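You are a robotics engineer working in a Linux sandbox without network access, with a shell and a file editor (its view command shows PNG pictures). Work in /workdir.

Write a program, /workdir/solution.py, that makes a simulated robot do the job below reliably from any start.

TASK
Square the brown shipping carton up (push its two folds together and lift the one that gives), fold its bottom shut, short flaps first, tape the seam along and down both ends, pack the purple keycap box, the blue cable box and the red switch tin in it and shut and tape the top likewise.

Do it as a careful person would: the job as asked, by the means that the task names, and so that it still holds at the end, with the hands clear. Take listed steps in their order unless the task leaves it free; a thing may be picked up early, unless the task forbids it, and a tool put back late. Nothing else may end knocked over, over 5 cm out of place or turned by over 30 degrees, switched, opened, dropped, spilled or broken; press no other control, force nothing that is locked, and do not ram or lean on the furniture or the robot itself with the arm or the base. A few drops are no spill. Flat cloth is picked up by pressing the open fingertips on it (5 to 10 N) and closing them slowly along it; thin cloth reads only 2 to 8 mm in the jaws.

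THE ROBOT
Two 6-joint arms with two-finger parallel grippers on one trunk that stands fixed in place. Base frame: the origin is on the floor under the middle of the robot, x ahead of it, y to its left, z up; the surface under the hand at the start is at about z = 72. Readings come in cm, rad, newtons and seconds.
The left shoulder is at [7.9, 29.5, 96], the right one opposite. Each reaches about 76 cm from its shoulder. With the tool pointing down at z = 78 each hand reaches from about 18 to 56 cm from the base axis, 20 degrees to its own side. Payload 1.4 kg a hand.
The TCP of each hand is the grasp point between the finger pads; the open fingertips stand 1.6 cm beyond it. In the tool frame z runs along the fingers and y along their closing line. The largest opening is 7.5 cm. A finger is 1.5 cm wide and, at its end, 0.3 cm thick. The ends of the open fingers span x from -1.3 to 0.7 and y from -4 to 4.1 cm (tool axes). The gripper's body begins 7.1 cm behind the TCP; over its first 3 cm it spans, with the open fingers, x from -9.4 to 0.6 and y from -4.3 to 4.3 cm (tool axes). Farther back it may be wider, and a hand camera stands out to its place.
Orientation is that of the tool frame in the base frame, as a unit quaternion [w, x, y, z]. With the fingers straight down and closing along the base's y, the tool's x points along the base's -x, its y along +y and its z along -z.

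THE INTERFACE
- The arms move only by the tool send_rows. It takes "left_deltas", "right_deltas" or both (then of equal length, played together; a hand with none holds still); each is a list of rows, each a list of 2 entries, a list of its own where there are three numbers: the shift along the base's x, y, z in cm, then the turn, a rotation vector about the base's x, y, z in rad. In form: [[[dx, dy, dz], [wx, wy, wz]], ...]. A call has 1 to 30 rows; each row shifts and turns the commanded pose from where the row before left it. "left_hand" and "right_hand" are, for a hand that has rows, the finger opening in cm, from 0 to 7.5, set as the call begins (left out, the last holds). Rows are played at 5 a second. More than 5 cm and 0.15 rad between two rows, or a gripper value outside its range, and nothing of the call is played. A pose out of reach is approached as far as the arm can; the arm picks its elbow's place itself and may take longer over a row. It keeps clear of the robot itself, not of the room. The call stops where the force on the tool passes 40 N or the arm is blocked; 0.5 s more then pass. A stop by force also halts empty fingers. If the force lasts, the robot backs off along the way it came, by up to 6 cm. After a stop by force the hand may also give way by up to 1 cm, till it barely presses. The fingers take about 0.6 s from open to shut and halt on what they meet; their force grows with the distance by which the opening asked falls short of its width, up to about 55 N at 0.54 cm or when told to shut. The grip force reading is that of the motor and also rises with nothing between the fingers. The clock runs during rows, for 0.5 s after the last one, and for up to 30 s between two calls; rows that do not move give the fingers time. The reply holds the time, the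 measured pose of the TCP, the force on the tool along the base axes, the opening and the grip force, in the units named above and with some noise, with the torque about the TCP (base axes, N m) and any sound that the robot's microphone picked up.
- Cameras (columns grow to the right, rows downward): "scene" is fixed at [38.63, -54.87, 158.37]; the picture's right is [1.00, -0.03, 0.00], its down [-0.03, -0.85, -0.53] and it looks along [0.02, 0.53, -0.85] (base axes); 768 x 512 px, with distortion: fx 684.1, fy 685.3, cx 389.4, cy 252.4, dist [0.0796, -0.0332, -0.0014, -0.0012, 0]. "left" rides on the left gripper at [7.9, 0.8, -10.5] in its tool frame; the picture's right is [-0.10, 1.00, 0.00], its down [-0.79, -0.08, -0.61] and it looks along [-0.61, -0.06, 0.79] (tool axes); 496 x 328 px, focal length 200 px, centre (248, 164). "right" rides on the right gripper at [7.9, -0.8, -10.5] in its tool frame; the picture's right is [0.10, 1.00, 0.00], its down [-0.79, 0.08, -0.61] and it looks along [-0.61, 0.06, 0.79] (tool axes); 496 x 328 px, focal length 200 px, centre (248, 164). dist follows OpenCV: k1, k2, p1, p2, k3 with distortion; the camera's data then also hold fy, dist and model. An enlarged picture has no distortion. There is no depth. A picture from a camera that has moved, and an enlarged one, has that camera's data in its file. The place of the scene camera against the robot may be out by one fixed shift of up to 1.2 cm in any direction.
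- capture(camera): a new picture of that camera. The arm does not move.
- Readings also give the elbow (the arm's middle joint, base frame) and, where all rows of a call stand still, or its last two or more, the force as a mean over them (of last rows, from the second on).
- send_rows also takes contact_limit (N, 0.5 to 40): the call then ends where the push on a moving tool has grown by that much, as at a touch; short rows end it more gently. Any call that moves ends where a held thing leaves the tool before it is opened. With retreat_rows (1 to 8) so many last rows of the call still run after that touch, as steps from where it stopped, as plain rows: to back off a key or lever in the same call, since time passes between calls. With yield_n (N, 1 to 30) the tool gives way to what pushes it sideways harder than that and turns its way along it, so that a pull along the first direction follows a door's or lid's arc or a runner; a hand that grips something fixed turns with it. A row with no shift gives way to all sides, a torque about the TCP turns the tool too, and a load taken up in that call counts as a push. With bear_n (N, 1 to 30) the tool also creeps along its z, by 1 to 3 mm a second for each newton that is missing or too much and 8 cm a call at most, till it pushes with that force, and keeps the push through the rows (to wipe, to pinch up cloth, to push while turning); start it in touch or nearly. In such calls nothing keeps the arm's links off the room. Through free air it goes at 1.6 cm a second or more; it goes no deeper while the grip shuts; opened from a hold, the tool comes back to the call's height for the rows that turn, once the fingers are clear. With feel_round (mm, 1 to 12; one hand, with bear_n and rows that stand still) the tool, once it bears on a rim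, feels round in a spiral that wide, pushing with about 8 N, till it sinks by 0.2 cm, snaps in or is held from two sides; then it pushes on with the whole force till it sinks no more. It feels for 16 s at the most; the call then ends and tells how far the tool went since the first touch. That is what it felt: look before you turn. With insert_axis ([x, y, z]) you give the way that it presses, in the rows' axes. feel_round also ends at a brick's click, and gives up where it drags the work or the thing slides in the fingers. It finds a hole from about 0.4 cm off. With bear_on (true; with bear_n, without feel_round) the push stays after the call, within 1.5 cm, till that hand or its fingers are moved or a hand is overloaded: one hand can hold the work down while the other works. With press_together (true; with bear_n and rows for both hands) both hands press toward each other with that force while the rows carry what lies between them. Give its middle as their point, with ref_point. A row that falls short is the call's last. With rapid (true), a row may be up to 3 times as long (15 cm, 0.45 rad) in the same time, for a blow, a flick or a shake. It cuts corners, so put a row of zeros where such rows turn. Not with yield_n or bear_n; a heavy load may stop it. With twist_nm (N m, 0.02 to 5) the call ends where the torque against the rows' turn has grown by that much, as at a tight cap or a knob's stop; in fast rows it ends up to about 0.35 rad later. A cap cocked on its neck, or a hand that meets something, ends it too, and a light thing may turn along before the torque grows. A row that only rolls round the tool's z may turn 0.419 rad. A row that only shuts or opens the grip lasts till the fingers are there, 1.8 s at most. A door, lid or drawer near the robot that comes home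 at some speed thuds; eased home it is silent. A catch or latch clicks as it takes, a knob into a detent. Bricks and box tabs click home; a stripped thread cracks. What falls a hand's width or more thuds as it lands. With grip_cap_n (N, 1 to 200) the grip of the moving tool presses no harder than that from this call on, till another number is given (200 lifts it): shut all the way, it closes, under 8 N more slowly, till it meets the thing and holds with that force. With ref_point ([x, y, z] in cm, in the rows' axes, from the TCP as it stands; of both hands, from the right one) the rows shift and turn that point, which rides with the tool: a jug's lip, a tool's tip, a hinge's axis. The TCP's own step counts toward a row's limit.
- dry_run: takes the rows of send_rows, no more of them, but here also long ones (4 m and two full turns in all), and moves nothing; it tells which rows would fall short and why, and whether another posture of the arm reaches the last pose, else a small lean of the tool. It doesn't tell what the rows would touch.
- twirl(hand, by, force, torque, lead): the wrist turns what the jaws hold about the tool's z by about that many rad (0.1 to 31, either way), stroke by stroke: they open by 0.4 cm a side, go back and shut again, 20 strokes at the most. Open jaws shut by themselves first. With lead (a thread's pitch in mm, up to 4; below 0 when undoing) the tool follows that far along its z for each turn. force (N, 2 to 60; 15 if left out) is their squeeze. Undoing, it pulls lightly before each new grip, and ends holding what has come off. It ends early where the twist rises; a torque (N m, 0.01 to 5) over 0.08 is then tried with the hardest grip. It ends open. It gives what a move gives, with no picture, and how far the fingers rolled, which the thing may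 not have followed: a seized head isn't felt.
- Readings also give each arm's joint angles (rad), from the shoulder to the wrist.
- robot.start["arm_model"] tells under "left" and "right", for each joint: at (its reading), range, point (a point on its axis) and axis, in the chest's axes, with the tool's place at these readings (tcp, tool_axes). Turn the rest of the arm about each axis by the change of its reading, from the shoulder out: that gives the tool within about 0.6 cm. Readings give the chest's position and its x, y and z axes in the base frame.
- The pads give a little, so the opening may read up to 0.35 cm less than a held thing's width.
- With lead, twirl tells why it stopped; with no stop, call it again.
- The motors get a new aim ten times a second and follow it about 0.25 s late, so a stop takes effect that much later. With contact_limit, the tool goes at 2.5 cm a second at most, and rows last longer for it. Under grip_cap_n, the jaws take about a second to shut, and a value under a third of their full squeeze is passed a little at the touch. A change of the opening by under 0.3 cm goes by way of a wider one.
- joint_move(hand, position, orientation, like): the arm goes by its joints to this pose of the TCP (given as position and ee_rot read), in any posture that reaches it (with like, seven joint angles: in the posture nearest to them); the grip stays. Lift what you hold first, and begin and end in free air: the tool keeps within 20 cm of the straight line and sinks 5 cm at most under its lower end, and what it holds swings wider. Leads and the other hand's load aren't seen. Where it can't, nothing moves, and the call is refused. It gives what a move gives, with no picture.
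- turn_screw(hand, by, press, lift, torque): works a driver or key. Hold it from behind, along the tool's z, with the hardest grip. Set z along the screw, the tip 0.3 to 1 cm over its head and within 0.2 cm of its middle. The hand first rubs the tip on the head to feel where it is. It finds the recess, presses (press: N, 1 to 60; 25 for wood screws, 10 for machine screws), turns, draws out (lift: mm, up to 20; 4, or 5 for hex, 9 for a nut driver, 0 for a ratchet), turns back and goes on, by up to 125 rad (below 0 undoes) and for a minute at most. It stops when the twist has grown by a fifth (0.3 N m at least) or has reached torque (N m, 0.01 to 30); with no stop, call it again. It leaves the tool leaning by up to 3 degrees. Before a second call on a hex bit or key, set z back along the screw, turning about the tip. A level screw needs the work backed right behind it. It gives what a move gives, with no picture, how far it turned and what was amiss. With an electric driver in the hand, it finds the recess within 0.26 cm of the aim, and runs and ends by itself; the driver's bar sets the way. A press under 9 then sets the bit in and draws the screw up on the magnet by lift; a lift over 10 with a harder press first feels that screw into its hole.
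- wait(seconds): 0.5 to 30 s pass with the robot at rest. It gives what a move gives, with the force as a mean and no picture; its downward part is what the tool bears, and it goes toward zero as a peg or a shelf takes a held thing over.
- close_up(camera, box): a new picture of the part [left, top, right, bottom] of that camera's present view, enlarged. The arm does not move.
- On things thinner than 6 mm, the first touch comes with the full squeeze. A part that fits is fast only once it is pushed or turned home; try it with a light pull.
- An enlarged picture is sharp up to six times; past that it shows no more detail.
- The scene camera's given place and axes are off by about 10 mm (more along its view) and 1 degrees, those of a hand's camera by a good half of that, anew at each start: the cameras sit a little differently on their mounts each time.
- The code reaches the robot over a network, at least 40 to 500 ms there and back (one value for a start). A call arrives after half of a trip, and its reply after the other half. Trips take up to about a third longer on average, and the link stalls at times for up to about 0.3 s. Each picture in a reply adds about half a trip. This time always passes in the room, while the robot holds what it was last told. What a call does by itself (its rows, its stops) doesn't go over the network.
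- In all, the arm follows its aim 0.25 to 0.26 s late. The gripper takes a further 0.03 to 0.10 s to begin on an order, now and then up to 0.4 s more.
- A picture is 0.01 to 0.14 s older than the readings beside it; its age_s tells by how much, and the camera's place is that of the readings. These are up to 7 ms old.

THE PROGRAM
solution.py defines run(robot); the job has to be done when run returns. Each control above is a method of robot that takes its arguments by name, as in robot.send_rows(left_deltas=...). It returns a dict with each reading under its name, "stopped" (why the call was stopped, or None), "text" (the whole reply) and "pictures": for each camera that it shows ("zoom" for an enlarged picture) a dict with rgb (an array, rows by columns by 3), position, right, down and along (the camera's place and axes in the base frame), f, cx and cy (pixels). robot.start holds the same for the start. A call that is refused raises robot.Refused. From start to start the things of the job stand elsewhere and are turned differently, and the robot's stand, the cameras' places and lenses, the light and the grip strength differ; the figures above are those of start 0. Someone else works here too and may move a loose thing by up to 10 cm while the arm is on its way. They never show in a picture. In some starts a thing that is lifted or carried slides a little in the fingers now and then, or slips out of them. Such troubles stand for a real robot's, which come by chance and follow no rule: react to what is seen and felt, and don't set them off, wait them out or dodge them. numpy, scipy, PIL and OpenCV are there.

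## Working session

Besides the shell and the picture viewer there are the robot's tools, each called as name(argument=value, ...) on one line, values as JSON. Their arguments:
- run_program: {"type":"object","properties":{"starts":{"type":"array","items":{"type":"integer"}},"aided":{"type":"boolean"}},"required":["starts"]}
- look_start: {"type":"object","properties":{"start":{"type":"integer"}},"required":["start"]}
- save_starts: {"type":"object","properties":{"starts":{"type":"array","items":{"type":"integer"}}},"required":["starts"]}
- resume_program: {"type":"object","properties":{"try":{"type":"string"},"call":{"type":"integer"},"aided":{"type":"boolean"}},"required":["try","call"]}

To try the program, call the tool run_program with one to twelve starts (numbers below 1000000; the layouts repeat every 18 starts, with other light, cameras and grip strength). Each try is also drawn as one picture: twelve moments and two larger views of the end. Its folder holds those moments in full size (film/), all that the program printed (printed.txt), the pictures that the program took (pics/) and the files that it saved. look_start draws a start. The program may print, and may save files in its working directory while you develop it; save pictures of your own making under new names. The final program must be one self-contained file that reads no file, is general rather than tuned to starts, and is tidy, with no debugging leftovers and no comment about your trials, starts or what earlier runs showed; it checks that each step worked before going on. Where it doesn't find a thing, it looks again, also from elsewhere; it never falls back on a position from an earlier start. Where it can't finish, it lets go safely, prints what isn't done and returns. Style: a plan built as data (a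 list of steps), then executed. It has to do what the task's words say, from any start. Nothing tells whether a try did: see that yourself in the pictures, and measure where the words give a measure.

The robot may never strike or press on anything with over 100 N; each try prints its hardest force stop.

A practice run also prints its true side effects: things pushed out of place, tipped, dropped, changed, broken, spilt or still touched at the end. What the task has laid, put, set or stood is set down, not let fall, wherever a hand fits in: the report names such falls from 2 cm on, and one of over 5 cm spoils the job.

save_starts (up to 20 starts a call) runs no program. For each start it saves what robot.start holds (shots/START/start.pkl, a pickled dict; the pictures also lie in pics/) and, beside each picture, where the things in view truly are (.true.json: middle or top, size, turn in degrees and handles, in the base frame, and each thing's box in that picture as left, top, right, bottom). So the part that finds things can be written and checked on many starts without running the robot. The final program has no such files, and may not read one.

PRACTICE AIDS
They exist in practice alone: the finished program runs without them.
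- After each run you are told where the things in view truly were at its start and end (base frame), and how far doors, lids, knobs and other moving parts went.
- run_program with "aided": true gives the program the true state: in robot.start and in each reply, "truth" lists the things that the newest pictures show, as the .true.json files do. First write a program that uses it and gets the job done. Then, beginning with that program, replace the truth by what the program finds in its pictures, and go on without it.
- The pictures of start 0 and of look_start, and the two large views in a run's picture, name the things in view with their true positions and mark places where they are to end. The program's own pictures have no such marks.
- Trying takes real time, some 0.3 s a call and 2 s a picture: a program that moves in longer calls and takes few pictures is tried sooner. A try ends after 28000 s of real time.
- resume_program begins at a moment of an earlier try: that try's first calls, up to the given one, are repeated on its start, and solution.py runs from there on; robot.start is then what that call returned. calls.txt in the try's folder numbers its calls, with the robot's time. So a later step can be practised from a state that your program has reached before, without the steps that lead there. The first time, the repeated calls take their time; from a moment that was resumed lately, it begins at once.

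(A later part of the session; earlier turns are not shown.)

run_program(starts=[124,125,126,127,128,129,130,131,132,133,134,135])

```text
start 124: the program ran to its end; ended at 1307 s after 699 calls; force stops 0; side effects: none; picture: runs/092_start124/film.png
truly, at the start (base frame, cm): brown shipping carton middle [34.0, -14.4, 73.1], turned -89.0 degrees; purple keycap box middle [26.7, 13.3, 74.4], turned -118.0 degrees; brown shipping carton inside top [29.8, -14.5, 80.7], turned -89.0 degrees; blue cable box middle [37.8, 13.1, 74.7], turned 113.0 degrees; red switch tin middle [53.6, 13.7, 75.0], turned 8.0 degrees; brown shipping carton back wall middle [34.2, -29.4, 74.0], turned to 178.0 degrees (shut 90.0, open 0.0); packing board middle [37.1, -21.9, 72.4], turned -89.0 degrees; brown shipping carton back top flap middle [42.8, -29.3, 74.0], turned to 0.0 degrees (shut 90.0, open 0.0); brown shipping carton right wall middle [34.2, -32.5, 73.3], turned to 2.0 degrees (shut 90.0, open 0.0); brown shipping carton back bottom flap middle [25.5, -29.5, 74.0], turned to 0.0 degrees (shut 90.0, open 0.0); brown shipping carton left wall middle [34.0, -11.4, 73.7], turned to 2.0 degrees (shut 90.0, open 0.0); brown shipping carton left bottom flap middle [25.7, -11.5, 73.7], turned to 0.0 degrees (shut 90.0, open 0.0); brown shipping carton right top flap middle [42.4, -32.4, 73.3], turned to -0.0 degrees (shut 90.0, open 0.0); brown shipping carton right bottom flap middle [25.9, -32.5, 73.3], turned to -0.0 degrees (shut 90.0, open 0.0); brown shipping carton front top flap middle [42.6, -14.3, 73.1], turned to 0.0 degrees (shut 90.0, open 0.0); brown shipping carton front bottom flap middle [25.4, -14.5, 73.1], turned to 0.0 degrees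 (shut 90.0, open 0.0)
truly, at the end (base frame, cm): brown shipping carton middle [52.0, -10.7, 77.9], turned -46.0 degrees; folded purple t-shirt middle [29.5, 54.9, 75.1], turned -89.0 degrees; folded purple t-shirt middle [29.2, 55.3, 73.0], turned -91.0 degrees; red tape gun middle [36.5, -50.7, 75.8], turned 4.0 degrees
truly, parts that move: brown shipping carton back wall turns from 90 (shut) to 0 (open) degrees: 178 at the start, 45.1 to 178 on the way, 90.1 at the end; brown shipping carton back top flap turns from 90 (shut) to 0 (open) degrees: 0 at the start, -3.7 to 90.3 on the way, 90 at the end; brown shipping carton right wall turns from 90 (shut) to 0 (open) degrees: 2 at the start, 2 to 134.9 on the way, 89.9 at the end; brown shipping carton back bottom flap turns from 90 (shut) to 0 (open) degrees: 0 at the start, -1.5 to 90.3 on the way, 90 at the end; brown shipping carton left wall turns from 90 (shut) to 0 (open) degrees: 2 at the start, 2 to 134.9 on the way, 89.9 at the end; brown shipping carton left bottom flap turns from 90 (shut) to 0 (open) degrees: 0 at the start, 0 to 135.2 on the way, 89.7 at the end; brown shipping carton right top flap turns from 90 (shut) to 0 (open) degrees: -0 at the start, -1.4 to 126.4 on the way, 89.9 at the end; brown shipping carton right bottom flap turns from 90 (shut) to 0 (open) degrees: -0 at the start, -1.8 to 128.1 on the way, 89.7 at the end
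The carton is packed and taped.

start 125: the program ran to its end; ended at 1484 s after 782 calls; force stops 0; side effects: none; picture: runs/092_start125/film.png
truly, at the start (base frame, cm): brown shipping carton middle [34.0, -5.8, 73.1], turned -90.0 degrees; purple keycap box middle [36.7, 23.8, 74.4], turned -54.0 degrees; brown shipping carton inside top [29.8, -5.8, 80.7], turned -90.0 degrees; blue cable box middle [44.5, 11.5, 74.7], turned -34.0 degrees; red switch tin middle [51.9, 21.0, 75.0], turned -50.0 degrees; brown shipping carton left bottom flap middle [25.8, -2.8, 73.7], turned to 0.0 degrees (shut 90.0, open 0.0); brown shipping carton left wall middle [34.0, -2.8, 73.7], turned to 2.0 degrees (shut 90.0, open 0.0); brown shipping carton front bottom flap middle [25.4, -5.8, 73.1], turned to 0.0 degrees (shut 90.0, open 0.0); brown shipping carton left top flap middle [42.3, -2.8, 73.7], turned to 0.0 degrees (shut 90.0, open 0.0); brown shipping carton back bottom flap middle [25.3, -20.8, 74.0], turned to 0.0 degrees (shut 90.0, open 0.0); brown shipping carton front top flap middle [42.7, -5.9, 73.1], turned to 0.0 degrees (shut 90.0, open 0.0); packing board middle [37.0, -13.3, 72.4], turned -90.0 degrees; brown shipping carton back wall middle [34.0, -20.8, 74.0], turned to 178.0 degrees (shut 90.0, open 0.0); brown shipping carton right bottom flap middle [25.7, -23.8, 73.3], turned to -0.0 degrees (shut 90.0, open 0.0); brown shipping carton right wall middle [33.9, -23.8, 73.3], turned to 2.0 degrees (shut 90.0, open 0.0); brown shipping carton back top flap middle [42.6, -20.8, 74.0], turned to 0.0 degrees (shut 90.0, open 0.0)
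truly, at the end (base frame, cm): brown shipping carton middle [51.7, -11.8, 77.9], turned -45.0 degrees; folded purple t-shirt middle [29.5, 59.9, 75.1], turned -89.0 degrees; folded purple t-shirt middle [29.2, 60.2, 73.0], turned -91.0 degrees
truly, parts that move: brown shipping carton left bottom flap turns from 90 (shut) to 0 (open) degrees: 0 at the start, -0.8 to 131 on the way, 89.7 at the end; brown shipping carton left wall turns from 90 (shut) to 0 (open) degrees: 2 at the start, 2 to 133.1 on the way, 89.7 at the end; brown shipping carton front bottom flap turns from 90 (shut) to 0 (open) degrees: 0 at the start, -1.6 to 90.3 on the way, 90 at the end; brown shipping carton left top flap turns from 90 (shut) to 0 (open) degrees: 0 at the start, -1 to 131 on the way, 90 at the end; brown shipping carton back bottom flap turns from 90 (shut) to 0 (open) degrees: 0 at the start, -2.1 to 90.3 on the way, 90 at the end; brown shipping carton front top flap turns from 90 (shut) to 0 (open) degrees: 0 at the start, -1.3 to 90.3 on the way, 90.3 at the end; brown shipping carton back wall turns from 90 (shut) to 0 (open) degrees: 178 at the start, 46.9 to 178 on the way, 90.3 at the end; brown shipping carton right bottom flap turns from 90 (shut) to 0 (open) degrees: -0 at the start, -0.4 to 126.6 on the way, 89.7 at the end
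Could not tape the top: the strip does not cover the seam and both ends
The carton is packed and taped.

start 126: the program ran to its end; ended at 1456 s after 714 calls; force stops 0; side effects: none; picture: runs/092_start126/film.png
truly, at the start (base frame, cm): brown shipping carton middle [34.6, -6.6, 73.1], turned -4.0 degrees; purple keycap box middle [26.4, 23.6, 74.4], turned -135.0 degrees; brown shipping carton inside top [34.2, -10.8, 80.7], turned -4.0 degrees; blue cable box middle [37.0, 18.3, 74.7], turned -94.0 degrees; red switch tin middle [52.0, 24.0, 75.0], turned 99.0 degrees; brown shipping carton left bottom flap middle [30.9, -14.6, 73.7], turned to 0.0 degrees (shut 90.0, open 0.0); brown shipping carton left wall middle [31.6, -6.4, 73.7], turned to 2.0 degrees (shut 90.0, open 0.0); brown shipping carton front bottom flap middle [33.9, -15.2, 73.1], turned to 0.0 degrees (shut 90.0, open 0.0); packing board middle [36.2, -11.7, 72.4], turned -90.0 degrees; brown shipping carton left top flap middle [32.2, 1.8, 73.7], turned to 0.0 degrees (shut 90.0, open 0.0); brown shipping carton front top flap middle [35.2, 2.0, 73.1], turned to 0.0 degrees (shut 90.0, open 0.0); brown shipping carton back bottom flap middle [48.8, -16.4, 74.0], turned to 0.0 degrees (shut 90.0, open 0.0); brown shipping carton back wall middle [49.5, -7.8, 74.0], turned to 178.0 degrees (shut 90.0, open 0.0); brown shipping carton right bottom flap middle [51.9, -16.2, 73.3], turned to -0.0 degrees (shut 90.0, open 0.0); brown shipping carton back top flap middle [50.2, 0.8, 74.0], turned to 0.0 degrees (shut 90.0, open 0.0); red tape gun middle [34.7, -40.5, 75.8], turned 5.0 degrees
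truly, at the end (base frame, cm): brown shipping carton middle [51.8, -10.4, 77.9], turned -45.0 degrees; folded purple t-shirt middle [29.5, 59.9, 75.1], turned -89.0 degrees; folded purple t-shirt middle [29.2, 60.2, 73.0], turned -91.0 degrees
truly, parts that move: brown shipping carton left bottom flap turns from 90 (shut) to 0 (open) degrees: 0 at the start, 0 to 135.5 on the way, 89.7 at the end; brown shipping carton left wall turns from 90 (shut) to 0 (open) degrees: 2 at the start, 2 to 133.7 on the way, 89.7 at the end; brown shipping carton front bottom flap turns from 90 (shut) to 0 (open) degrees: 0 at the start, -2.5 to 90.3 on the way, 90 at the end; brown shipping carton left top flap turns from 90 (shut) to 0 (open) degrees: 0 at the start, -1.3 to 131.1 on the way, 90 at the end; brown shipping carton front top flap turns from 90 (shut) to 0 (open) degrees: 0 at the start, -2.2 to 90.3 on the way, 90.3 at the end; brown shipping carton back bottom flap turns from 90 (shut) to 0 (open) degrees: 0 at the start, -2.3 to 90.3 on the way, 90 at the end; brown shipping carton back wall turns from 90 (shut) to 0 (open) degrees: 178 at the start, 46.3 to 178 on the way, 90.3 at the end; brown shipping carton right bottom flap turns from 90 (shut) to 0 (open) degrees: -0 at the start, -0.2 to 129.9 on the way, 89.7 at the end
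The carton is packed and taped.

start 127: the program ran to its end; ended at 1520 s after 782 calls; force stops 0; side effects: none; picture: runs/092_start127/film.png
truly, at the start (base frame, cm): brown shipping carton middle [32.3, -9.1, 73.1], turned -92.0 degrees; purple keycap box middle [34.6, 15.6, 74.4], turned 166.0 degrees; brown shipping carton inside top [28.1, -8.9, 80.7], turned -92.0 degrees; blue cable box middle [49.7, 6.5, 74.7], turned -175.0 degrees; red switch tin middle [48.9, 23.9, 74.7], turned 150.0 degrees; brown shipping carton left wall middle [32.4, -6.1, 73.7], turned to 2.0 degrees (shut 90.0, open 0.0); brown shipping carton left bottom flap middle [24.2, -5.8, 73.7], turned to 0.0 degrees (shut 90.0, open 0.0); brown shipping carton front bottom flap middle [23.7, -8.8, 73.1], turned to 0.0 degrees (shut 90.0, open 0.0); packing board middle [37.0, -15.3, 72.4], turned -92.0 degrees; brown shipping carton back wall middle [31.7, -24.1, 74.0], turned to 178.0 degrees (shut 90.0, open 0.0); brown shipping carton left top flap middle [40.6, -6.4, 73.7], turned to 0.0 degrees (shut 90.0, open 0.0); brown shipping carton front top flap middle [40.9, -9.4, 73.1], turned to 0.0 degrees (shut 90.0, open 0.0); brown shipping carton back bottom flap middle [23.1, -23.7, 74.0], turned to 0.0 degrees (shut 90.0, open 0.0); brown shipping carton back top flap middle [40.4, -24.4, 74.0], turned to 0.0 degrees (shut 90.0, open 0.0); brown shipping carton right wall middle [31.6, -27.1, 73.3], turned to 2.0 degrees (shut 90.0, open 0.0); brown shipping carton right bottom flap middle [23.4, -26.8, 73.3], turned to -0.0 degrees (shut 90.0, open 0.0)
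truly, at the end (base frame, cm): brown shipping carton middle [51.5, -10.1, 77.9], turned -45.0 degrees; folded purple t-shirt middle [29.5, 59.9, 75.1], turned -89.0 degrees; folded purple t-shirt middle [29.2, 60.2, 73.0], turned -91.0 degrees; red tape gun middle [35.5, -44.0, 75.8], turned 3.0 degrees
truly, parts that move: brown shipping carton left wall turns from 90 (shut) to 0 (open) degrees: 2 at the start, 2 to 133.4 on the way, 89.8 at the end; brown shipping carton left bottom flap turns from 90 (shut) to 0 (open) degrees: 0 at the start, -3.4 to 125.2 on the way, 89.7 at the end; brown shipping carton front bottom flap turns from 90 (shut) to 0 (open) degrees: 0 at the start, -3 to 90.3 on the way, 89.9 at the end; brown shipping carton back wall turns from 90 (shut) to 0 (open) degrees: 178 at the start, 46.6 to 178 on the way, 90.2 at the end; brown shipping carton left top flap turns from 90 (shut) to 0 (open) degrees: 0 at the start, -0.7 to 126.2 on the way, 90 at the end; brown shipping carton front top flap turns from 90 (shut) to 0 (open) degrees: 0 at the start, -0.7 to 90.3 on the way, 90.3 at the end; brown shipping carton back bottom flap turns from 90 (shut) to 0 (open) degrees: 0 at the start, -1.5 to 90.3 on the way, 89.8 at the end; brown shipping carton back top flap turns from 90 (shut) to 0 (open) degrees: 0 at the start, -2.4 to 90.3 on the way, 90.1 at the end
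Could not lay the tape gun ready: the tape gun did not go where it should
Could not fold the near long flap of the top: a long flap did not fold
Could not fold the near long flap of the top: a long flap did not fold
Could not fold the near long flap of the top: a long flap did not fold
The carton is packed and taped.

start 128: the program ran to its end; ended at 1528 s after 799 calls; force stops 0; side effects: none; picture: runs/092_start128/film.png
truly, at the start (base frame, cm): brown shipping carton middle [45.0, -8.3, 73.1], turned -93.0 degrees; purple keycap box middle [39.6, 21.6, 74.4], turned -46.0 degrees; brown shipping carton inside top [40.8, -8.1, 80.7], turned -93.0 degrees; blue cable box middle [66.3, 14.8, 74.7], turned -93.0 degrees; red switch tin middle [58.4, 8.2, 75.0], turned -68.0 degrees; brown shipping carton back bottom flap middle [35.6, -22.8, 74.0], turned to 0.0 degrees (shut 90.0, open 0.0); brown shipping carton front bottom flap middle [36.4, -7.8, 73.1], turned to 0.0 degrees (shut 90.0, open 0.0); brown shipping carton back wall middle [44.3, -23.2, 74.0], turned to 178.0 degrees (shut 90.0, open 0.0); brown shipping carton left bottom flap middle [36.9, -4.9, 73.7], turned to 0.0 degrees (shut 90.0, open 0.0); packing board middle [47.6, -15.9, 72.4], turned -93.0 degrees; brown shipping carton left wall middle [45.1, -5.2, 73.7], turned to 2.0 degrees (shut 90.0, open 0.0); brown shipping carton back top flap middle [52.9, -23.6, 74.0], turned to 0.0 degrees (shut 90.0, open 0.0); brown shipping carton front top flap middle [53.6, -8.7, 73.1], turned to 0.0 degrees (shut 90.0, open 0.0); brown shipping carton left top flap middle [53.4, -5.6, 73.7], turned to 0.0 degrees (shut 90.0, open 0.0); red tape gun middle [44.6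, -44.6, 75.8], turned 2.0 degrees
truly, at the end (base frame, cm): brown shipping carton middle [51.6, -11.0, 77.9], turned -45.0 degrees; red tape gun middle [45.5, -44.0, 75.8], turned 1.0 degrees; brown shipping carton back top flap middle [43.4, -19.1, 82.7], turned to 90.0 degrees (shut 90.0, open 0.0); brown shipping carton back wall middle [40.7, -21.8, 77.9], turned to 90.0 degrees (shut 90.0, open 0.0)
truly, parts that move: brown shipping carton back bottom flap turns from 90 (shut) to 0 (open) degrees: 0 at the start, -1.4 to 90.3 on the way, 90 at the end; brown shipping carton front bottom flap turns from 90 (shut) to 0 (open) degrees: 0 at the start, -2.8 to 90.3 on the way, 90 at the end; brown shipping carton back wall turns from 90 (shut) to 0 (open) degrees: 178 at the start, 45.8 to 178 on the way, 90 at the end; brown shipping carton left bottom flap turns from 90 (shut) to 0 (open) degrees: 0 at the start, -0.1 to 134.2 on the way, 89.7 at the end; brown shipping carton left wall turns from 90 (shut) to 0 (open) degrees: 2 at the start, 2 to 134.2 on the way, 90 at the end; brown shipping carton back top flap turns from 90 (shut) to 0 (open) degrees: 0 at the start, -1.9 to 90.3 on the way, 90 at the end; brown shipping carton front top flap turns from 90 (shut) to 0 (open) degrees: 0 at the start, -2.8 to 90.3 on the way, 90.3 at the end; brown shipping carton left top flap turns from 90 (shut) to 0 (open) degrees: 0 at the start, -2.1 to 131 on the way, 90 at the end
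Could not make room on the board: stopped in row 2 (left hand): the held thing left the tool; the commanded pose is now the measured one
Could not tape the bottom: the strip does not cover the seam and both ends
The carton is packed and taped.

start 129: the program ran to its end; ended at 1570 s after 834 calls; force stops 0; side effects: none; picture: runs/092_start129/film.png
truly, at the start (base frame, cm): brown shipping carton middle [47.0, -18.9, 73.1], turned -87.0 degrees; purple keycap box middle [36.8, 5.3, 74.4], turned 102.0 degrees; brown shipping carton inside top [42.8, -19.1, 80.7], turned -87.0 degrees; blue cable box middle [47.7, -1.8, 74.7], turned -39.0 degrees; red switch tin middle [61.6, 2.9, 75.0], turned 13.0 degrees; brown shipping carton front bottom flap middle [38.4, -19.4, 73.1], turned to 0.0 degrees (shut 90.0, open 0.0); brown shipping carton left bottom flap middle [38.6, -16.3, 73.7], turned to 0.0 degrees (shut 90.0, open 0.0); brown shipping carton back bottom flap middle [39.2, -34.3, 74.0], turned to 0.0 degrees (shut 90.0, open 0.0); brown shipping carton left wall middle [46.9, -15.9, 73.7], turned to 2.0 degrees (shut 90.0, open 0.0); packing board middle [48.0, -25.4, 72.4], turned -91.0 degrees; brown shipping carton right bottom flap middle [39.8, -37.3, 73.3], turned to -0.0 degrees (shut 90.0, open 0.0); brown shipping carton back wall middle [47.8, -33.9, 74.0], turned to 178.0 degrees (shut 90.0, open 0.0); brown shipping carton right wall middle [48.0, -36.9, 73.3], turned to 2.0 degrees (shut 90.0, open 0.0); brown shipping carton left top flap middle [55.1, -15.5, 73.7], turned to 0.0 degrees (shut 90.0, open 0.0); brown shipping carton front top flap middle [55.7, -18.4, 73.1], turned to 0.0 degrees (shut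 90.0, open 0.0); brown shipping carton back top flap middle [56.4, -33.4, 74.0], turned to 0.0 degrees (shut 90.0, open 0.0)
truly, at the end (base frame, cm): brown shipping carton middle [51.3, -10.6, 77.9], turned -44.0 degrees; folded purple t-shirt middle [38.7, 45.2, 75.1], turned -91.0 degrees; folded purple t-shirt middle [39.1, 45.3, 73.0], turned -92.0 degrees; red tape gun middle [47.3, -53.7, 75.8], turned 4.0 degrees
truly, parts that move: brown shipping carton front bottom flap turns from 90 (shut) to 0 (open) degrees: 0 at the start, -1.5 to 90.3 on the way, 90 at the end; brown shipping carton left bottom flap turns from 90 (shut) to 0 (open) degrees: 0 at the start, 0 to 128.5 on the way, 89.7 at the end; brown shipping carton back bottom flap turns from 90 (shut) to 0 (open) degrees: 0 at the start, -2.2 to 90.3 on the way, 90 at the end; brown shipping carton left wall turns from 90 (shut) to 0 (open) degrees: 2 at the start, 2 to 131.8 on the way, 90.7 at the end; brown shipping carton right bottom flap turns from 90 (shut) to 0 (open) degrees: -0 at the start, -2.4 to 131.9 on the way, 89.7 at the end; brown shipping carton back wall turns from 90 (shut) to 0 (open) degrees: 178 at the start, 48.2 to 178 on the way, 89.3 at the end; brown shipping carton right wall turns from 90 (shut) to 0 (open) degrees: 2 at the start, 2 to 131.8 on the way, 90.7 at the end; brown shipping carton left top flap turns from 90 (shut) to 0 (open) degrees: 0 at the start, -1.1 to 126.6 on the way, 90 at the end
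Could not tape the bottom: the roller did not get onto the top
Could not tape the bottom: the strip does not cover the seam and both ends
The carton is packed and taped.

start 130: the program ran to its end; ended at 1427 s after 679 calls; force stops 0; side effects: none; picture: runs/092_start130/film.png
truly, at the start (base frame, cm): brown shipping carton middle [38.4, -11.1, 73.1], turned -90.0 degrees; purple keycap box middle [48.4, 21.3, 74.2], turned 127.0 degrees; brown shipping carton inside top [34.2, -11.1, 80.7], turned -90.0 degrees; blue cable box middle [42.9, 7.6, 74.7], turned -68.0 degrees; red switch tin middle [54.6, 3.0, 75.0], turned 14.0 degrees; brown shipping carton left wall middle [38.4, -8.1, 73.7], turned to 2.0 degrees (shut 90.0, open 0.0); packing board middle [41.3, -18.6, 72.4], turned -90.0 degrees; brown shipping carton front bottom flap middle [29.7, -11.1, 73.1], turned to 0.0 degrees (shut 90.0, open 0.0); brown shipping carton back wall middle [38.3, -26.1, 74.0], turned to 178.0 degrees (shut 90.0, open 0.0); brown shipping carton left bottom flap middle [30.2, -8.1, 73.7], turned to 0.0 degrees (shut 90.0, open 0.0); brown shipping carton back bottom flap middle [29.7, -26.1, 74.0], turned to 0.0 degrees (shut 90.0, open 0.0); brown shipping carton front top flap middle [47.0, -11.2, 73.1], turned to 0.0 degrees (shut 90.0, open 0.0); brown shipping carton left top flap middle [46.6, -8.2, 73.7], turned to 0.0 degrees (shut 90.0, open 0.0); brown shipping carton right wall middle [38.3, -29.2, 73.3], turned to 2.0 degrees (shut 90.0, open 0.0); brown shipping carton back top flap middle [46.9, -26.2, 74.0], turned to 0.0 degrees (shut 90.0, open 0.0); brown shipping carton right bottom flap middle [30.1, -29.1, 73.3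], turned to -0.0 degrees (shut 90.0, open 0.0)
truly, at the end (base frame, cm): brown shipping carton middle [51.8, -11.2, 77.9], turned -45.0 degrees; folded purple t-shirt middle [34.5, 54.9, 75.1], turned -89.0 degrees; folded purple t-shirt middle [34.2, 55.2, 73.0], turned -91.0 degrees
truly, parts that move: brown shipping carton left wall turns from 90 (shut) to 0 (open) degrees: 2 at the start, 2 to 134.4 on the way, 90 at the end; brown shipping carton front bottom flap turns from 90 (shut) to 0 (open) degrees: 0 at the start, -2.1 to 90.3 on the way, 90 at the end; brown shipping carton back wall turns from 90 (shut) to 0 (open) degrees: 178 at the start, 45.6 to 178 on the way, 90 at the end; brown shipping carton left bottom flap turns from 90 (shut) to 0 (open) degrees: 0 at the start, -1.3 to 131.6 on the way, 89.7 at the end; brown shipping carton back bottom flap turns from 90 (shut) to 0 (open) degrees: 0 at the start, -2.2 to 90.3 on the way, 90 at the end; brown shipping carton front top flap turns from 90 (shut) to 0 (open) degrees: 0 at the start, -0.4 to 90.3 on the way, 90.3 at the end; brown shipping carton left top flap turns from 90 (shut) to 0 (open) degrees: 0 at the start, -0.9 to 131.1 on the way, 90 at the end; brown shipping carton right wall turns from 90 (shut) to 0 (open) degrees: 2 at the start, 2 to 134.4 on the way, 90 at the end
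Could not bend the left short flap of the top in: a move fell short
The carton is packed and taped.

start 131: the program ran to its end; ended at 2159 s after 1072 calls; force stops 0; side effects: none; picture: runs/092_start131/film.png
truly, at the start (base frame, cm): brown shipping carton middle [48.9, -17.2, 73.1], turned -89.0 degrees; purple keycap box middle [38.4, 8.3, 74.4], turned 178.0 degrees; brown shipping carton inside top [44.7, -17.2, 80.7], turned -89.0 degrees; blue cable box middle [51.5, 3.7, 74.7], turned 100.0 degrees; red switch tin middle [59.0, 12.2, 75.0], turned -10.0 degrees; folded purple t-shirt middle [44.5, 49.9, 75.1], turned -89.0 degrees; folded purple t-shirt middle [44.2, 50.2, 73.0], turned -91.0 degrees; brown shipping carton left bottom flap middle [40.6, -14.3, 73.7], turned to 0.0 degrees (shut 90.0, open 0.0); brown shipping carton front bottom flap middle [40.3, -17.3, 73.1], turned to 0.0 degrees (shut 90.0, open 0.0); brown shipping carton left wall middle [48.9, -14.1, 73.7], turned to 2.0 degrees (shut 90.0, open 0.0); brown shipping carton back bottom flap middle [40.6, -32.3, 74.0], turned to 0.0 degrees (shut 90.0, open 0.0); brown shipping carton back wall middle [49.2, -32.1, 74.0], turned to 178.0 degrees (shut 90.0, open 0.0); packing board middle [52.1, -24.6, 72.4], turned -89.0 degrees; brown shipping carton left top flap middle [57.1, -14.0, 73.7], turned to 0.0 degrees (shut 90.0, open 0.0); brown shipping carton front top flap middle [57.5, -17.0, 73.1], turned to 0.0 degrees (shut 90.0, open 0.0); purple t-shirt middle [73.1, 45.1, 74.4], its own corners (two of the hem, then the upper outer ends) [[66.3, 44.0, 72.1], [68.8, 44.3, 72.2], [76.4, 40.6, 72.1], [65.6, 56.0, 72.1]], the middle of its top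 edge [77.7, 50.1, 72.2], 20% lying open
truly, at the end (base frame, cm): brown shipping carton middle [51.1, -11.0, 77.9], turned -46.0 degrees; folded purple t-shirt middle [44.5, 49.9, 75.1], turned -89.0 degrees; folded purple t-shirt middle [44.2, 50.2, 73.0], turned -91.0 degrees
truly, parts that move: brown shipping carton left bottom flap turns from 90 (shut) to 0 (open) degrees: 0 at the start, -0.2 to 130.8 on the way, 89.7 at the end; brown shipping carton front bottom flap turns from 90 (shut) to 0 (open) degrees: 0 at the start, -2.3 to 90.3 on the way, 90 at the end; brown shipping carton left wall turns from 90 (shut) to 0 (open) degrees: 2 at the start, 2 to 133.5 on the way, 90.3 at the end; brown shipping carton back bottom flap turns from 90 (shut) to 0 (open) degrees: 0 at the start, -1.3 to 90.3 on the way, 90 at the end; brown shipping carton back wall turns from 90 (shut) to 0 (open) degrees: 178 at the start, 46.5 to 178 on the way, 89.7 at the end; brown shipping carton left top flap turns from 90 (shut) to 0 (open) degrees: 0 at the start, -2.6 to 131.1 on the way, 90 at the end; brown shipping carton front top flap turns from 90 (shut) to 0 (open) degrees: 0 at the start, -3.3 to 90.3 on the way, 90.3 at the end; brown shipping carton back top flap turns from 90 (shut) to 0 (open) degrees: 0 at the start, -2.5 to 90.3 on the way, 90 at the end
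Could not tape the bottom: the strip does not cover the seam and both ends
Could not tape the bottom: the strip does not cover the seam and both ends
Could not tape the bottom: the strip does not cover the seam and both ends
Could not tape the bottom: the strip does not cover the seam and both ends
The carton is packed and taped.

start 132: the program ran to its end; ended at 1714 s after 878 calls; force stops 0; side effects: none; picture: runs/092_start132/film.png
truly, at the start (base frame, cm): brown shipping carton middle [34.1, -14.3, 73.1], turned -80.0 degrees; purple keycap box middle [24.6, 6.9, 74.4], turned 166.0 degrees; brown shipping carton inside top [29.9, -15.0, 80.7], turned -80.0 degrees; blue cable box middle [32.8, 17.0, 74.5], turned -94.0 degrees; red switch tin middle [48.1, 10.8, 75.0], turned 36.0 degrees; brown shipping carton left wall middle [33.6, -11.3, 73.7], turned to 2.0 degrees (shut 90.0, open 0.0); brown shipping carton left bottom flap middle [25.4, -12.7, 73.7], turned to 0.0 degrees (shut 90.0, open 0.0); brown shipping carton front bottom flap middle [25.6, -15.7, 73.1], turned to 0.0 degrees (shut 90.0, open 0.0); brown shipping carton left top flap middle [41.7, -9.9, 73.7], turned to 0.0 degrees (shut 90.0, open 0.0); packing board middle [37.4, -22.9, 72.4], turned -92.0 degrees; brown shipping carton front top flap middle [42.6, -12.8, 73.1], turned to 0.0 degrees (shut 90.0, open 0.0); brown shipping carton back wall middle [36.7, -29.0, 74.0], turned to 178.0 degrees (shut 90.0, open 0.0); brown shipping carton back bottom flap middle [28.1, -30.5, 74.0], turned to 0.0 degrees (shut 90.0, open 0.0); brown shipping carton right bottom flap middle [29.0, -33.4, 73.3], turned to -0.0 degrees (shut 90.0, open 0.0); brown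 shipping carton right wall middle [37.2, -32.0, 73.3], turned to 2.0 degrees (shut 90.0, open 0.0); brown shipping carton back top flap middle [45.2, -27.5, 74.0], turned to 0.0 degrees (shut 90.0, open 0.0)
truly, at the end (base frame, cm): brown shipping carton middle [52.0, -11.1, 77.9], turned -44.0 degrees; folded blue shorts middle [27.0, -96.8, 72.7], turned -91.0 degrees; folded blue shorts middle [28.5, -97.0, 74.3], turned -89.0 degrees; folded purple t-shirt middle [29.5, 49.9, 75.1], turned -89.0 degrees; folded purple t-shirt middle [29.2, 50.2, 73.0], turned -91.0 degrees; red tape gun middle [35.4, -51.7, 75.8], turned 5.0 degrees
truly, parts that move: brown shipping carton left wall turns from 90 (shut) to 0 (open) degrees: 2 at the start, 2 to 133.7 on the way, 89.8 at the end; brown shipping carton left bottom flap turns from 90 (shut) to 0 (open) degrees: 0 at the start, -1.9 to 128.6 on the way, 89.7 at the end; brown shipping carton front bottom flap turns from 90 (shut) to 0 (open) degrees: 0 at the start, -1.6 to 90.3 on the way, 90 at the end; brown shipping carton left top flap turns from 90 (shut) to 0 (open) degrees: 0 at the start, -3.2 to 127.9 on the way, 89.8 at the end; brown shipping carton front top flap turns from 90 (shut) to 0 (open) degrees: 0 at the start, -3.2 to 90.1 on the way, 90.1 at the end; brown shipping carton back wall turns from 90 (shut) to 0 (open) degrees: 178 at the start, 46.3 to 178 on the way, 90.2 at the end; brown shipping carton back bottom flap turns from 90 (shut) to 0 (open) degrees: 0 at the start, -1.7 to 90.3 on the way, 90 at the end; brown shipping carton right bottom flap turns from 90 (shut) to 0 (open) degrees: -0 at the start, -0.1 to 127 on the way, 89.7 at the end
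Could not tape the bottom: stopped in row 21 (right hand): the held thing left the tool; the commanded pose is now the measured one
Could not tape the top: stopped in row 30 (right hand): the held thing left the tool; the commanded pose is now the measured one
The carton is packed and taped.

start 133: the program ran to its end; ended at 1307 s after 701 calls; force stops 0; side effects: none; picture: runs/092_start133/film.png
truly, at the start (base frame, cm): brown shipping carton middle [37.9, -19.7, 73.1], turned -90.0 degrees; purple keycap box middle [39.7, 6.3, 74.4], turned 39.0 degrees; brown shipping carton inside top [33.7, -19.7, 80.7], turned -90.0 degrees; blue cable box middle [58.0, 3.8, 74.7], turned 92.0 degrees; red switch tin middle [27.9, -3.7, 75.0], turned 162.0 degrees; folded purple t-shirt middle [34.5, 44.9, 75.1], turned -89.0 degrees; brown shipping carton back bottom flap middle [29.1, -34.7, 74.0], turned to 0.0 degrees (shut 90.0, open 0.0); brown shipping carton back wall middle [37.8, -34.7, 74.0], turned to 178.0 degrees (shut 90.0, open 0.0); packing board middle [40.8, -27.3, 72.4], turned -90.0 degrees; brown shipping carton front bottom flap middle [29.3, -19.7, 73.1], turned to 0.0 degrees (shut 90.0, open 0.0); brown shipping carton left bottom flap middle [29.7, -16.7, 73.7], turned to 0.0 degrees (shut 90.0, open 0.0); brown shipping carton left wall middle [37.9, -16.7, 73.7], turned to 2.0 degrees (shut 90.0, open 0.0); brown shipping carton back top flap middle [46.4, -34.8, 74.0], turned to 0.0 degrees (shut 90.0, open 0.0); brown shipping carton front top flap middle [46.5, -19.8, 73.1], turned to 0.0 degrees (shut 90.0, open 0.0); brown shipping carton left top flap middle [46.2, -16.8, 73.7], turned to 0.0 degrees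 (shut 90.0, open 0.0); purple t-shirt middle [63.1, 40.1, 74.4], its own corners (two of the hem, then the upper outer ends) [[56.3, 39.0, 72.1], [58.8, 39.3, 72.2], [66.4, 35.6, 72.1], [55.6, 51.0, 72.1]], the middle of its top edge [67.7, 45.1, 72.2], 20% lying open
truly, at the end (base frame, cm): brown shipping carton middle [51.3, -10.9, 77.9], turned -45.0 degrees; red tape gun middle [39.5, -55.8, 75.8], turned 3.0 degrees; brown shipping carton back top flap middle [43.1, -19.0, 82.7], turned to 90.0 degrees (shut 90.0, open 0.0); brown shipping carton back wall middle [40.4, -21.7, 77.9], turned to 90.2 degrees (shut 90.0, open 0.0); packing board middle [40.9, -27.3, 72.4], turned -90.0 degrees
truly, parts that move: brown shipping carton back bottom flap turns from 90 (shut) to 0 (open) degrees: 0 at the start, -1.4 to 90.3 on the way, 90 at the end; brown shipping carton back wall turns from 90 (shut) to 0 (open) degrees: 178 at the start, 46.2 to 178 on the way, 90.2 at the end; brown shipping carton front bottom flap turns from 90 (shut) to 0 (open) degrees: 0 at the start, -2.7 to 90.3 on the way, 90 at the end; brown shipping carton left bottom flap turns from 90 (shut) to 0 (open) degrees: 0 at the start, -0.7 to 137.1 on the way, 89.7 at the end; brown shipping carton left wall turns from 90 (shut) to 0 (open) degrees: 2 at the start, 2 to 133.8 on the way, 89.8 at the end; brown shipping carton back top flap turns from 90 (shut) to 0 (open) degrees: 0 at the start, -2.7 to 90.3 on the way, 90 at the end; brown shipping carton front top flap turns from 90 (shut) to 0 (open) degrees: 0 at the start, -0.6 to 90.3 on the way, 90.3 at the end; brown shipping carton left top flap turns from 90 (shut) to 0 (open) degrees: 0 at the start, -1.7 to 131.1 on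 the way, 90 at the end
The carton is packed and taped.

start 134: the program ran to its end; ended at 1314 s after 692 calls; force stops 0; side effects: none; picture: runs/092_start134/film.png
truly, at the start (base frame, cm): brown shipping carton middle [34.3, -20.6, 73.1], turned -92.0 degrees; purple keycap box middle [26.3, -2.0, 74.4], turned -55.0 degrees; brown shipping carton inside top [30.1, -20.4, 80.7], turned -92.0 degrees; blue cable box middle [34.3, 11.5, 74.4], turned -18.0 degrees; red switch tin middle [48.0, -3.6, 75.0], turned 14.0 degrees; brown shipping carton back bottom flap middle [25.2, -35.3, 74.0], turned to 0.0 degrees (shut 90.0, open 0.0); brown shipping carton back wall middle [33.8, -35.5, 74.0], turned to 178.0 degrees (shut 90.0, open 0.0); brown shipping carton front bottom flap middle [25.6, -20.3, 73.1], turned to 0.0 degrees (shut 90.0, open 0.0); brown shipping carton right bottom flap middle [25.5, -38.3, 73.3], turned to -0.0 degrees (shut 90.0, open 0.0); brown shipping carton left bottom flap middle [26.1, -17.3, 73.7], turned to 0.0 degrees (shut 90.0, open 0.0); packing board middle [37.0, -28.1, 72.4], turned -92.0 degrees; brown shipping carton right wall middle [33.7, -38.6, 73.3], turned to 2.0 degrees (shut 90.0, open 0.0); brown shipping carton left wall middle [34.4, -17.5, 73.7], turned to 2.0 degrees (shut 90.0, open 0.0); brown shipping carton back top flap middle [42.5, -35.8, 74.0], turned to 0.0 degrees (shut 90.0, open 0.0); brown shipping carton front top flap middle [42.9, -20.8, 73.1], turned to 0.0 degrees (shut 90.0, open 0.0); brown shipping carton right top flap middle [42.0, -38.8, 73.3], turned to -0.0 degrees (shut 90.0, open 0.0)
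truly, at the end (base frame, cm): brown shipping carton middle [51.3, -11.1, 77.9], turned -45.0 degrees; folded purple t-shirt middle [29.5, 44.9, 75.1], turned -89.0 degrees; folded purple t-shirt middle [29.2, 45.3, 73.0], turned -91.0 degrees
truly, parts that move: brown shipping carton back bottom flap turns from 90 (shut) to 0 (open) degrees: 0 at the start, -2.2 to 90.3 on the way, 90 at the end; brown shipping carton back wall turns from 90 (shut) to 0 (open) degrees: 178 at the start, 46.6 to 178 on the way, 90.2 at the end; brown shipping carton front bottom flap turns from 90 (shut) to 0 (open) degrees: 0 at the start, -1.6 to 90.3 on the way, 90 at the end; brown shipping carton right bottom flap turns from 90 (shut) to 0 (open) degrees: -0 at the start, -0.5 to 127.8 on the way, 89.7 at the end; brown shipping carton left bottom flap turns from 90 (shut) to 0 (open) degrees: 0 at the start, -1.2 to 133.3 on the way, 89.7 at the end; brown shipping carton right wall turns from 90 (shut) to 0 (open) degrees: 2 at the start, 2 to 133.4 on the way, 89.8 at the end; brown shipping carton left wall turns from 90 (shut) to 0 (open) degrees: 2 at the start, 2 to 133.4 on the way, 89.8 at the end; brown shipping carton back top flap turns from 90 (shut) to 0 (open) degrees: 0 at the start, -2.2 to 90.3 on the way, 90 at the end
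The carton is packed and taped.

start 135: the program ran to its end; ended at 1484 s after 755 calls; force stops 0; side effects: none; picture: runs/092_start135/film.png
truly, at the start (base frame, cm): brown shipping carton middle [35.5, -10.0, 73.1], turned -24.0 degrees; purple keycap box middle [27.7, 22.7, 74.2], turned 172.0 degrees; brown shipping carton inside top [33.8, -13.8, 80.7], turned -24.0 degrees; blue cable box middle [57.6, 15.2, 74.7], turned -169.0 degrees; red switch tin middle [47.6, 9.6, 75.0], turned 110.0 degrees; folded purple t-shirt middle [29.5, 59.9, 75.1], turned -89.0 degrees; folded purple t-shirt middle [29.2, 60.2, 73.0], turned -91.0 degrees; brown shipping carton left bottom flap middle [29.4, -16.3, 73.7], turned to 0.0 degrees (shut 90.0, open 0.0); brown shipping carton left wall middle [32.7, -8.7, 73.7], turned to 2.0 degrees (shut 90.0, open 0.0); brown shipping carton front bottom flap middle [32.0, -17.9, 73.1], turned to 0.0 degrees (shut 90.0, open 0.0); packing board middle [38.2, -16.3, 72.4], turned -91.0 degrees; brown shipping carton left top flap middle [36.0, -1.2, 73.7], turned to 0.0 degrees (shut 90.0, open 0.0); brown shipping carton front top flap middle [39.0, -2.0, 73.1], turned to 0.0 degrees (shut 90.0, open 0.0); purple t-shirt middle [58.1, 55.1, 74.4], its own corners (two of the hem, then the upper outer ends) [[51.3, 54.0, 72.1], [53.8, 54.3, 72.2], [61.4, 50.6, 72.1], [50.6, 66.0, 72.1]], the middle of its top edge [62.7, 60.1, 72.2], 20% lying open; brown shipping carton back bottom flap middle [45.8, -23.9, 74.0], turned to 0.0 degrees (shut 90.0, open 0.0); brown shipping carton back wall middle [49.2, -16.0, 74.0], turned to 178.0 degrees (shut 90.0, open 0.0)
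truly, at the end (base frame, cm): brown shipping carton middle [51.2, -11.2, 77.9], turned -46.0 degrees; folded purple t-shirt middle [29.5, 59.9, 75.1], turned -89.0 degrees; folded purple t-shirt middle [29.2, 60.2, 73.0], turned -91.0 degrees; red tape gun middle [37.3, -44.9, 75.8], turned 5.0 degrees; brown shipping carton back top flap middle [43.0, -19.3, 82.7], turned to 90.0 degrees (shut 90.0, open 0.0); brown shipping carton back wall middle [40.3, -22.0, 77.9], turned to 90.3 degrees (shut 90.0, open 0.0)
truly, parts that move: brown shipping carton left bottom flap turns from 90 (shut) to 0 (open) degrees: 0 at the start, -3.7 to 136.7 on the way, 89.7 at the end; brown shipping carton left wall turns from 90 (shut) to 0 (open) degrees: 2 at the start, 2 to 132.7 on the way, 89.7 at the end; brown shipping carton front bottom flap turns from 90 (shut) to 0 (open) degrees: 0 at the start, -2.3 to 90.3 on the way, 90 at the end; brown shipping carton left top flap turns from 90 (shut) to 0 (open) degrees: 0 at the start, -1.5 to 131.1 on the way, 90 at the end; brown shipping carton front top flap turns from 90 (shut) to 0 (open) degrees: 0 at the start, -0.3 to 90.3 on the way, 90.3 at the end; brown shipping carton back bottom flap turns from 90 (shut) to 0 (open) degrees: 0 at the start, -1.5 to 90.3 on the way, 90 at the end; brown shipping carton back wall turns from 90 (shut) to 0 (open) degrees: 178 at the start, 47.3 to 178 on the way, 90.3 at the end; brown shipping carton back top flap turns from 90 (shut) to 0 (open) degrees: 0 at the start, -2.5 to 90.3 on the way, 90 at the end
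Could not pack the purple keycap box: no way to take the purple keycap box
The carton is packed and taped.
```

```bash
cd /workdir && cat dev/checks.py && python3 dev/checks.py 092 fail; python3 dev/checks.py 092 ok; ls -la tmp/s.png tmp/s2.png
```

```text
import sys,glob,json,os,numpy as np
from PIL import Image,ImageDraw
run=sys.argv[1]; mode=sys.argv[2]
def pics(d,cam,ok):
    out=[]
    for f in sorted(glob.glob(d+'/pics/*_%s.json'%cam),key=lambda f:int(os.path.basename(f).split('_')[0])):
        j=json.load(open(f)); n=int(os.path.basename(f).split('_')[0])
        if n>250 and ok(np.array(j['position']),np.array(j['along'])) and not any(os.path.exists(d+'/pics/%03d_zoom.png'%(n-k)) for k in((1,) if cam=='left' else (1,2))): out.append((n,f[:-4]+'png',j))
    return out
rows=[]
for d in sorted(glob.glob('runs/%s_*'%run)):
    L=pics(d,'left',lambda p,a:np.hypot(p[0]-27,p[1]-5)<8 and p[2]<105.5 and a@(.525,-.525,-.669)>.85)
    R=pics(d,'right',lambda p,a:np.hypot(p[0]-53.4,p[1]+39)<8 and a@(0,.816,-.577)>.85)
    if mode=='fail':
        if len(L)>2: rows+=[(d[-3:],p) for p in sorted(L[:-2]+[r for r in R if r[0]<L[-2][0]])]
        continue
    I=pics(d,'left',lambda p,a:p[2]>105.5 and np.hypot(p[0]-28.5,p[1]-8.7)<7 and a[2]<-.6)
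    rows+=[(d[-3:],p) for p in ([l for l in L if l[0]<I[-1][0]][-1],[l for l in R if l[0]<I[-1][0]][-1],I[-1],L[-1],R[-1])]
C,W,H=(4,400,265) if mode=='fail' else (10,200,180)
S=Image.new('RGB',(C*W,-(-len(rows)//C)*H))
for i,(s,(n,f,j)) in enumerate(rows):
    im=Image.open(f).convert('RGB')
    im=(im if mode=='fail' else im.crop((118,10,378,244))).resize((W,H))
    ImageDraw.Draw(im).text((2,2),'%s #%d'%(s,n),fill='yellow'); S.paste(im,(i%C*W,i//C*H))
S.save('tmp/s.png' if mode!='fail' else 'tmp/s2.png')
-rw-r--r-- 1 agent agent 3226553 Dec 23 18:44 tmp/s.png
-rw-r--r-- 1 agent agent 1294959 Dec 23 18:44 tmp/s2.png
```

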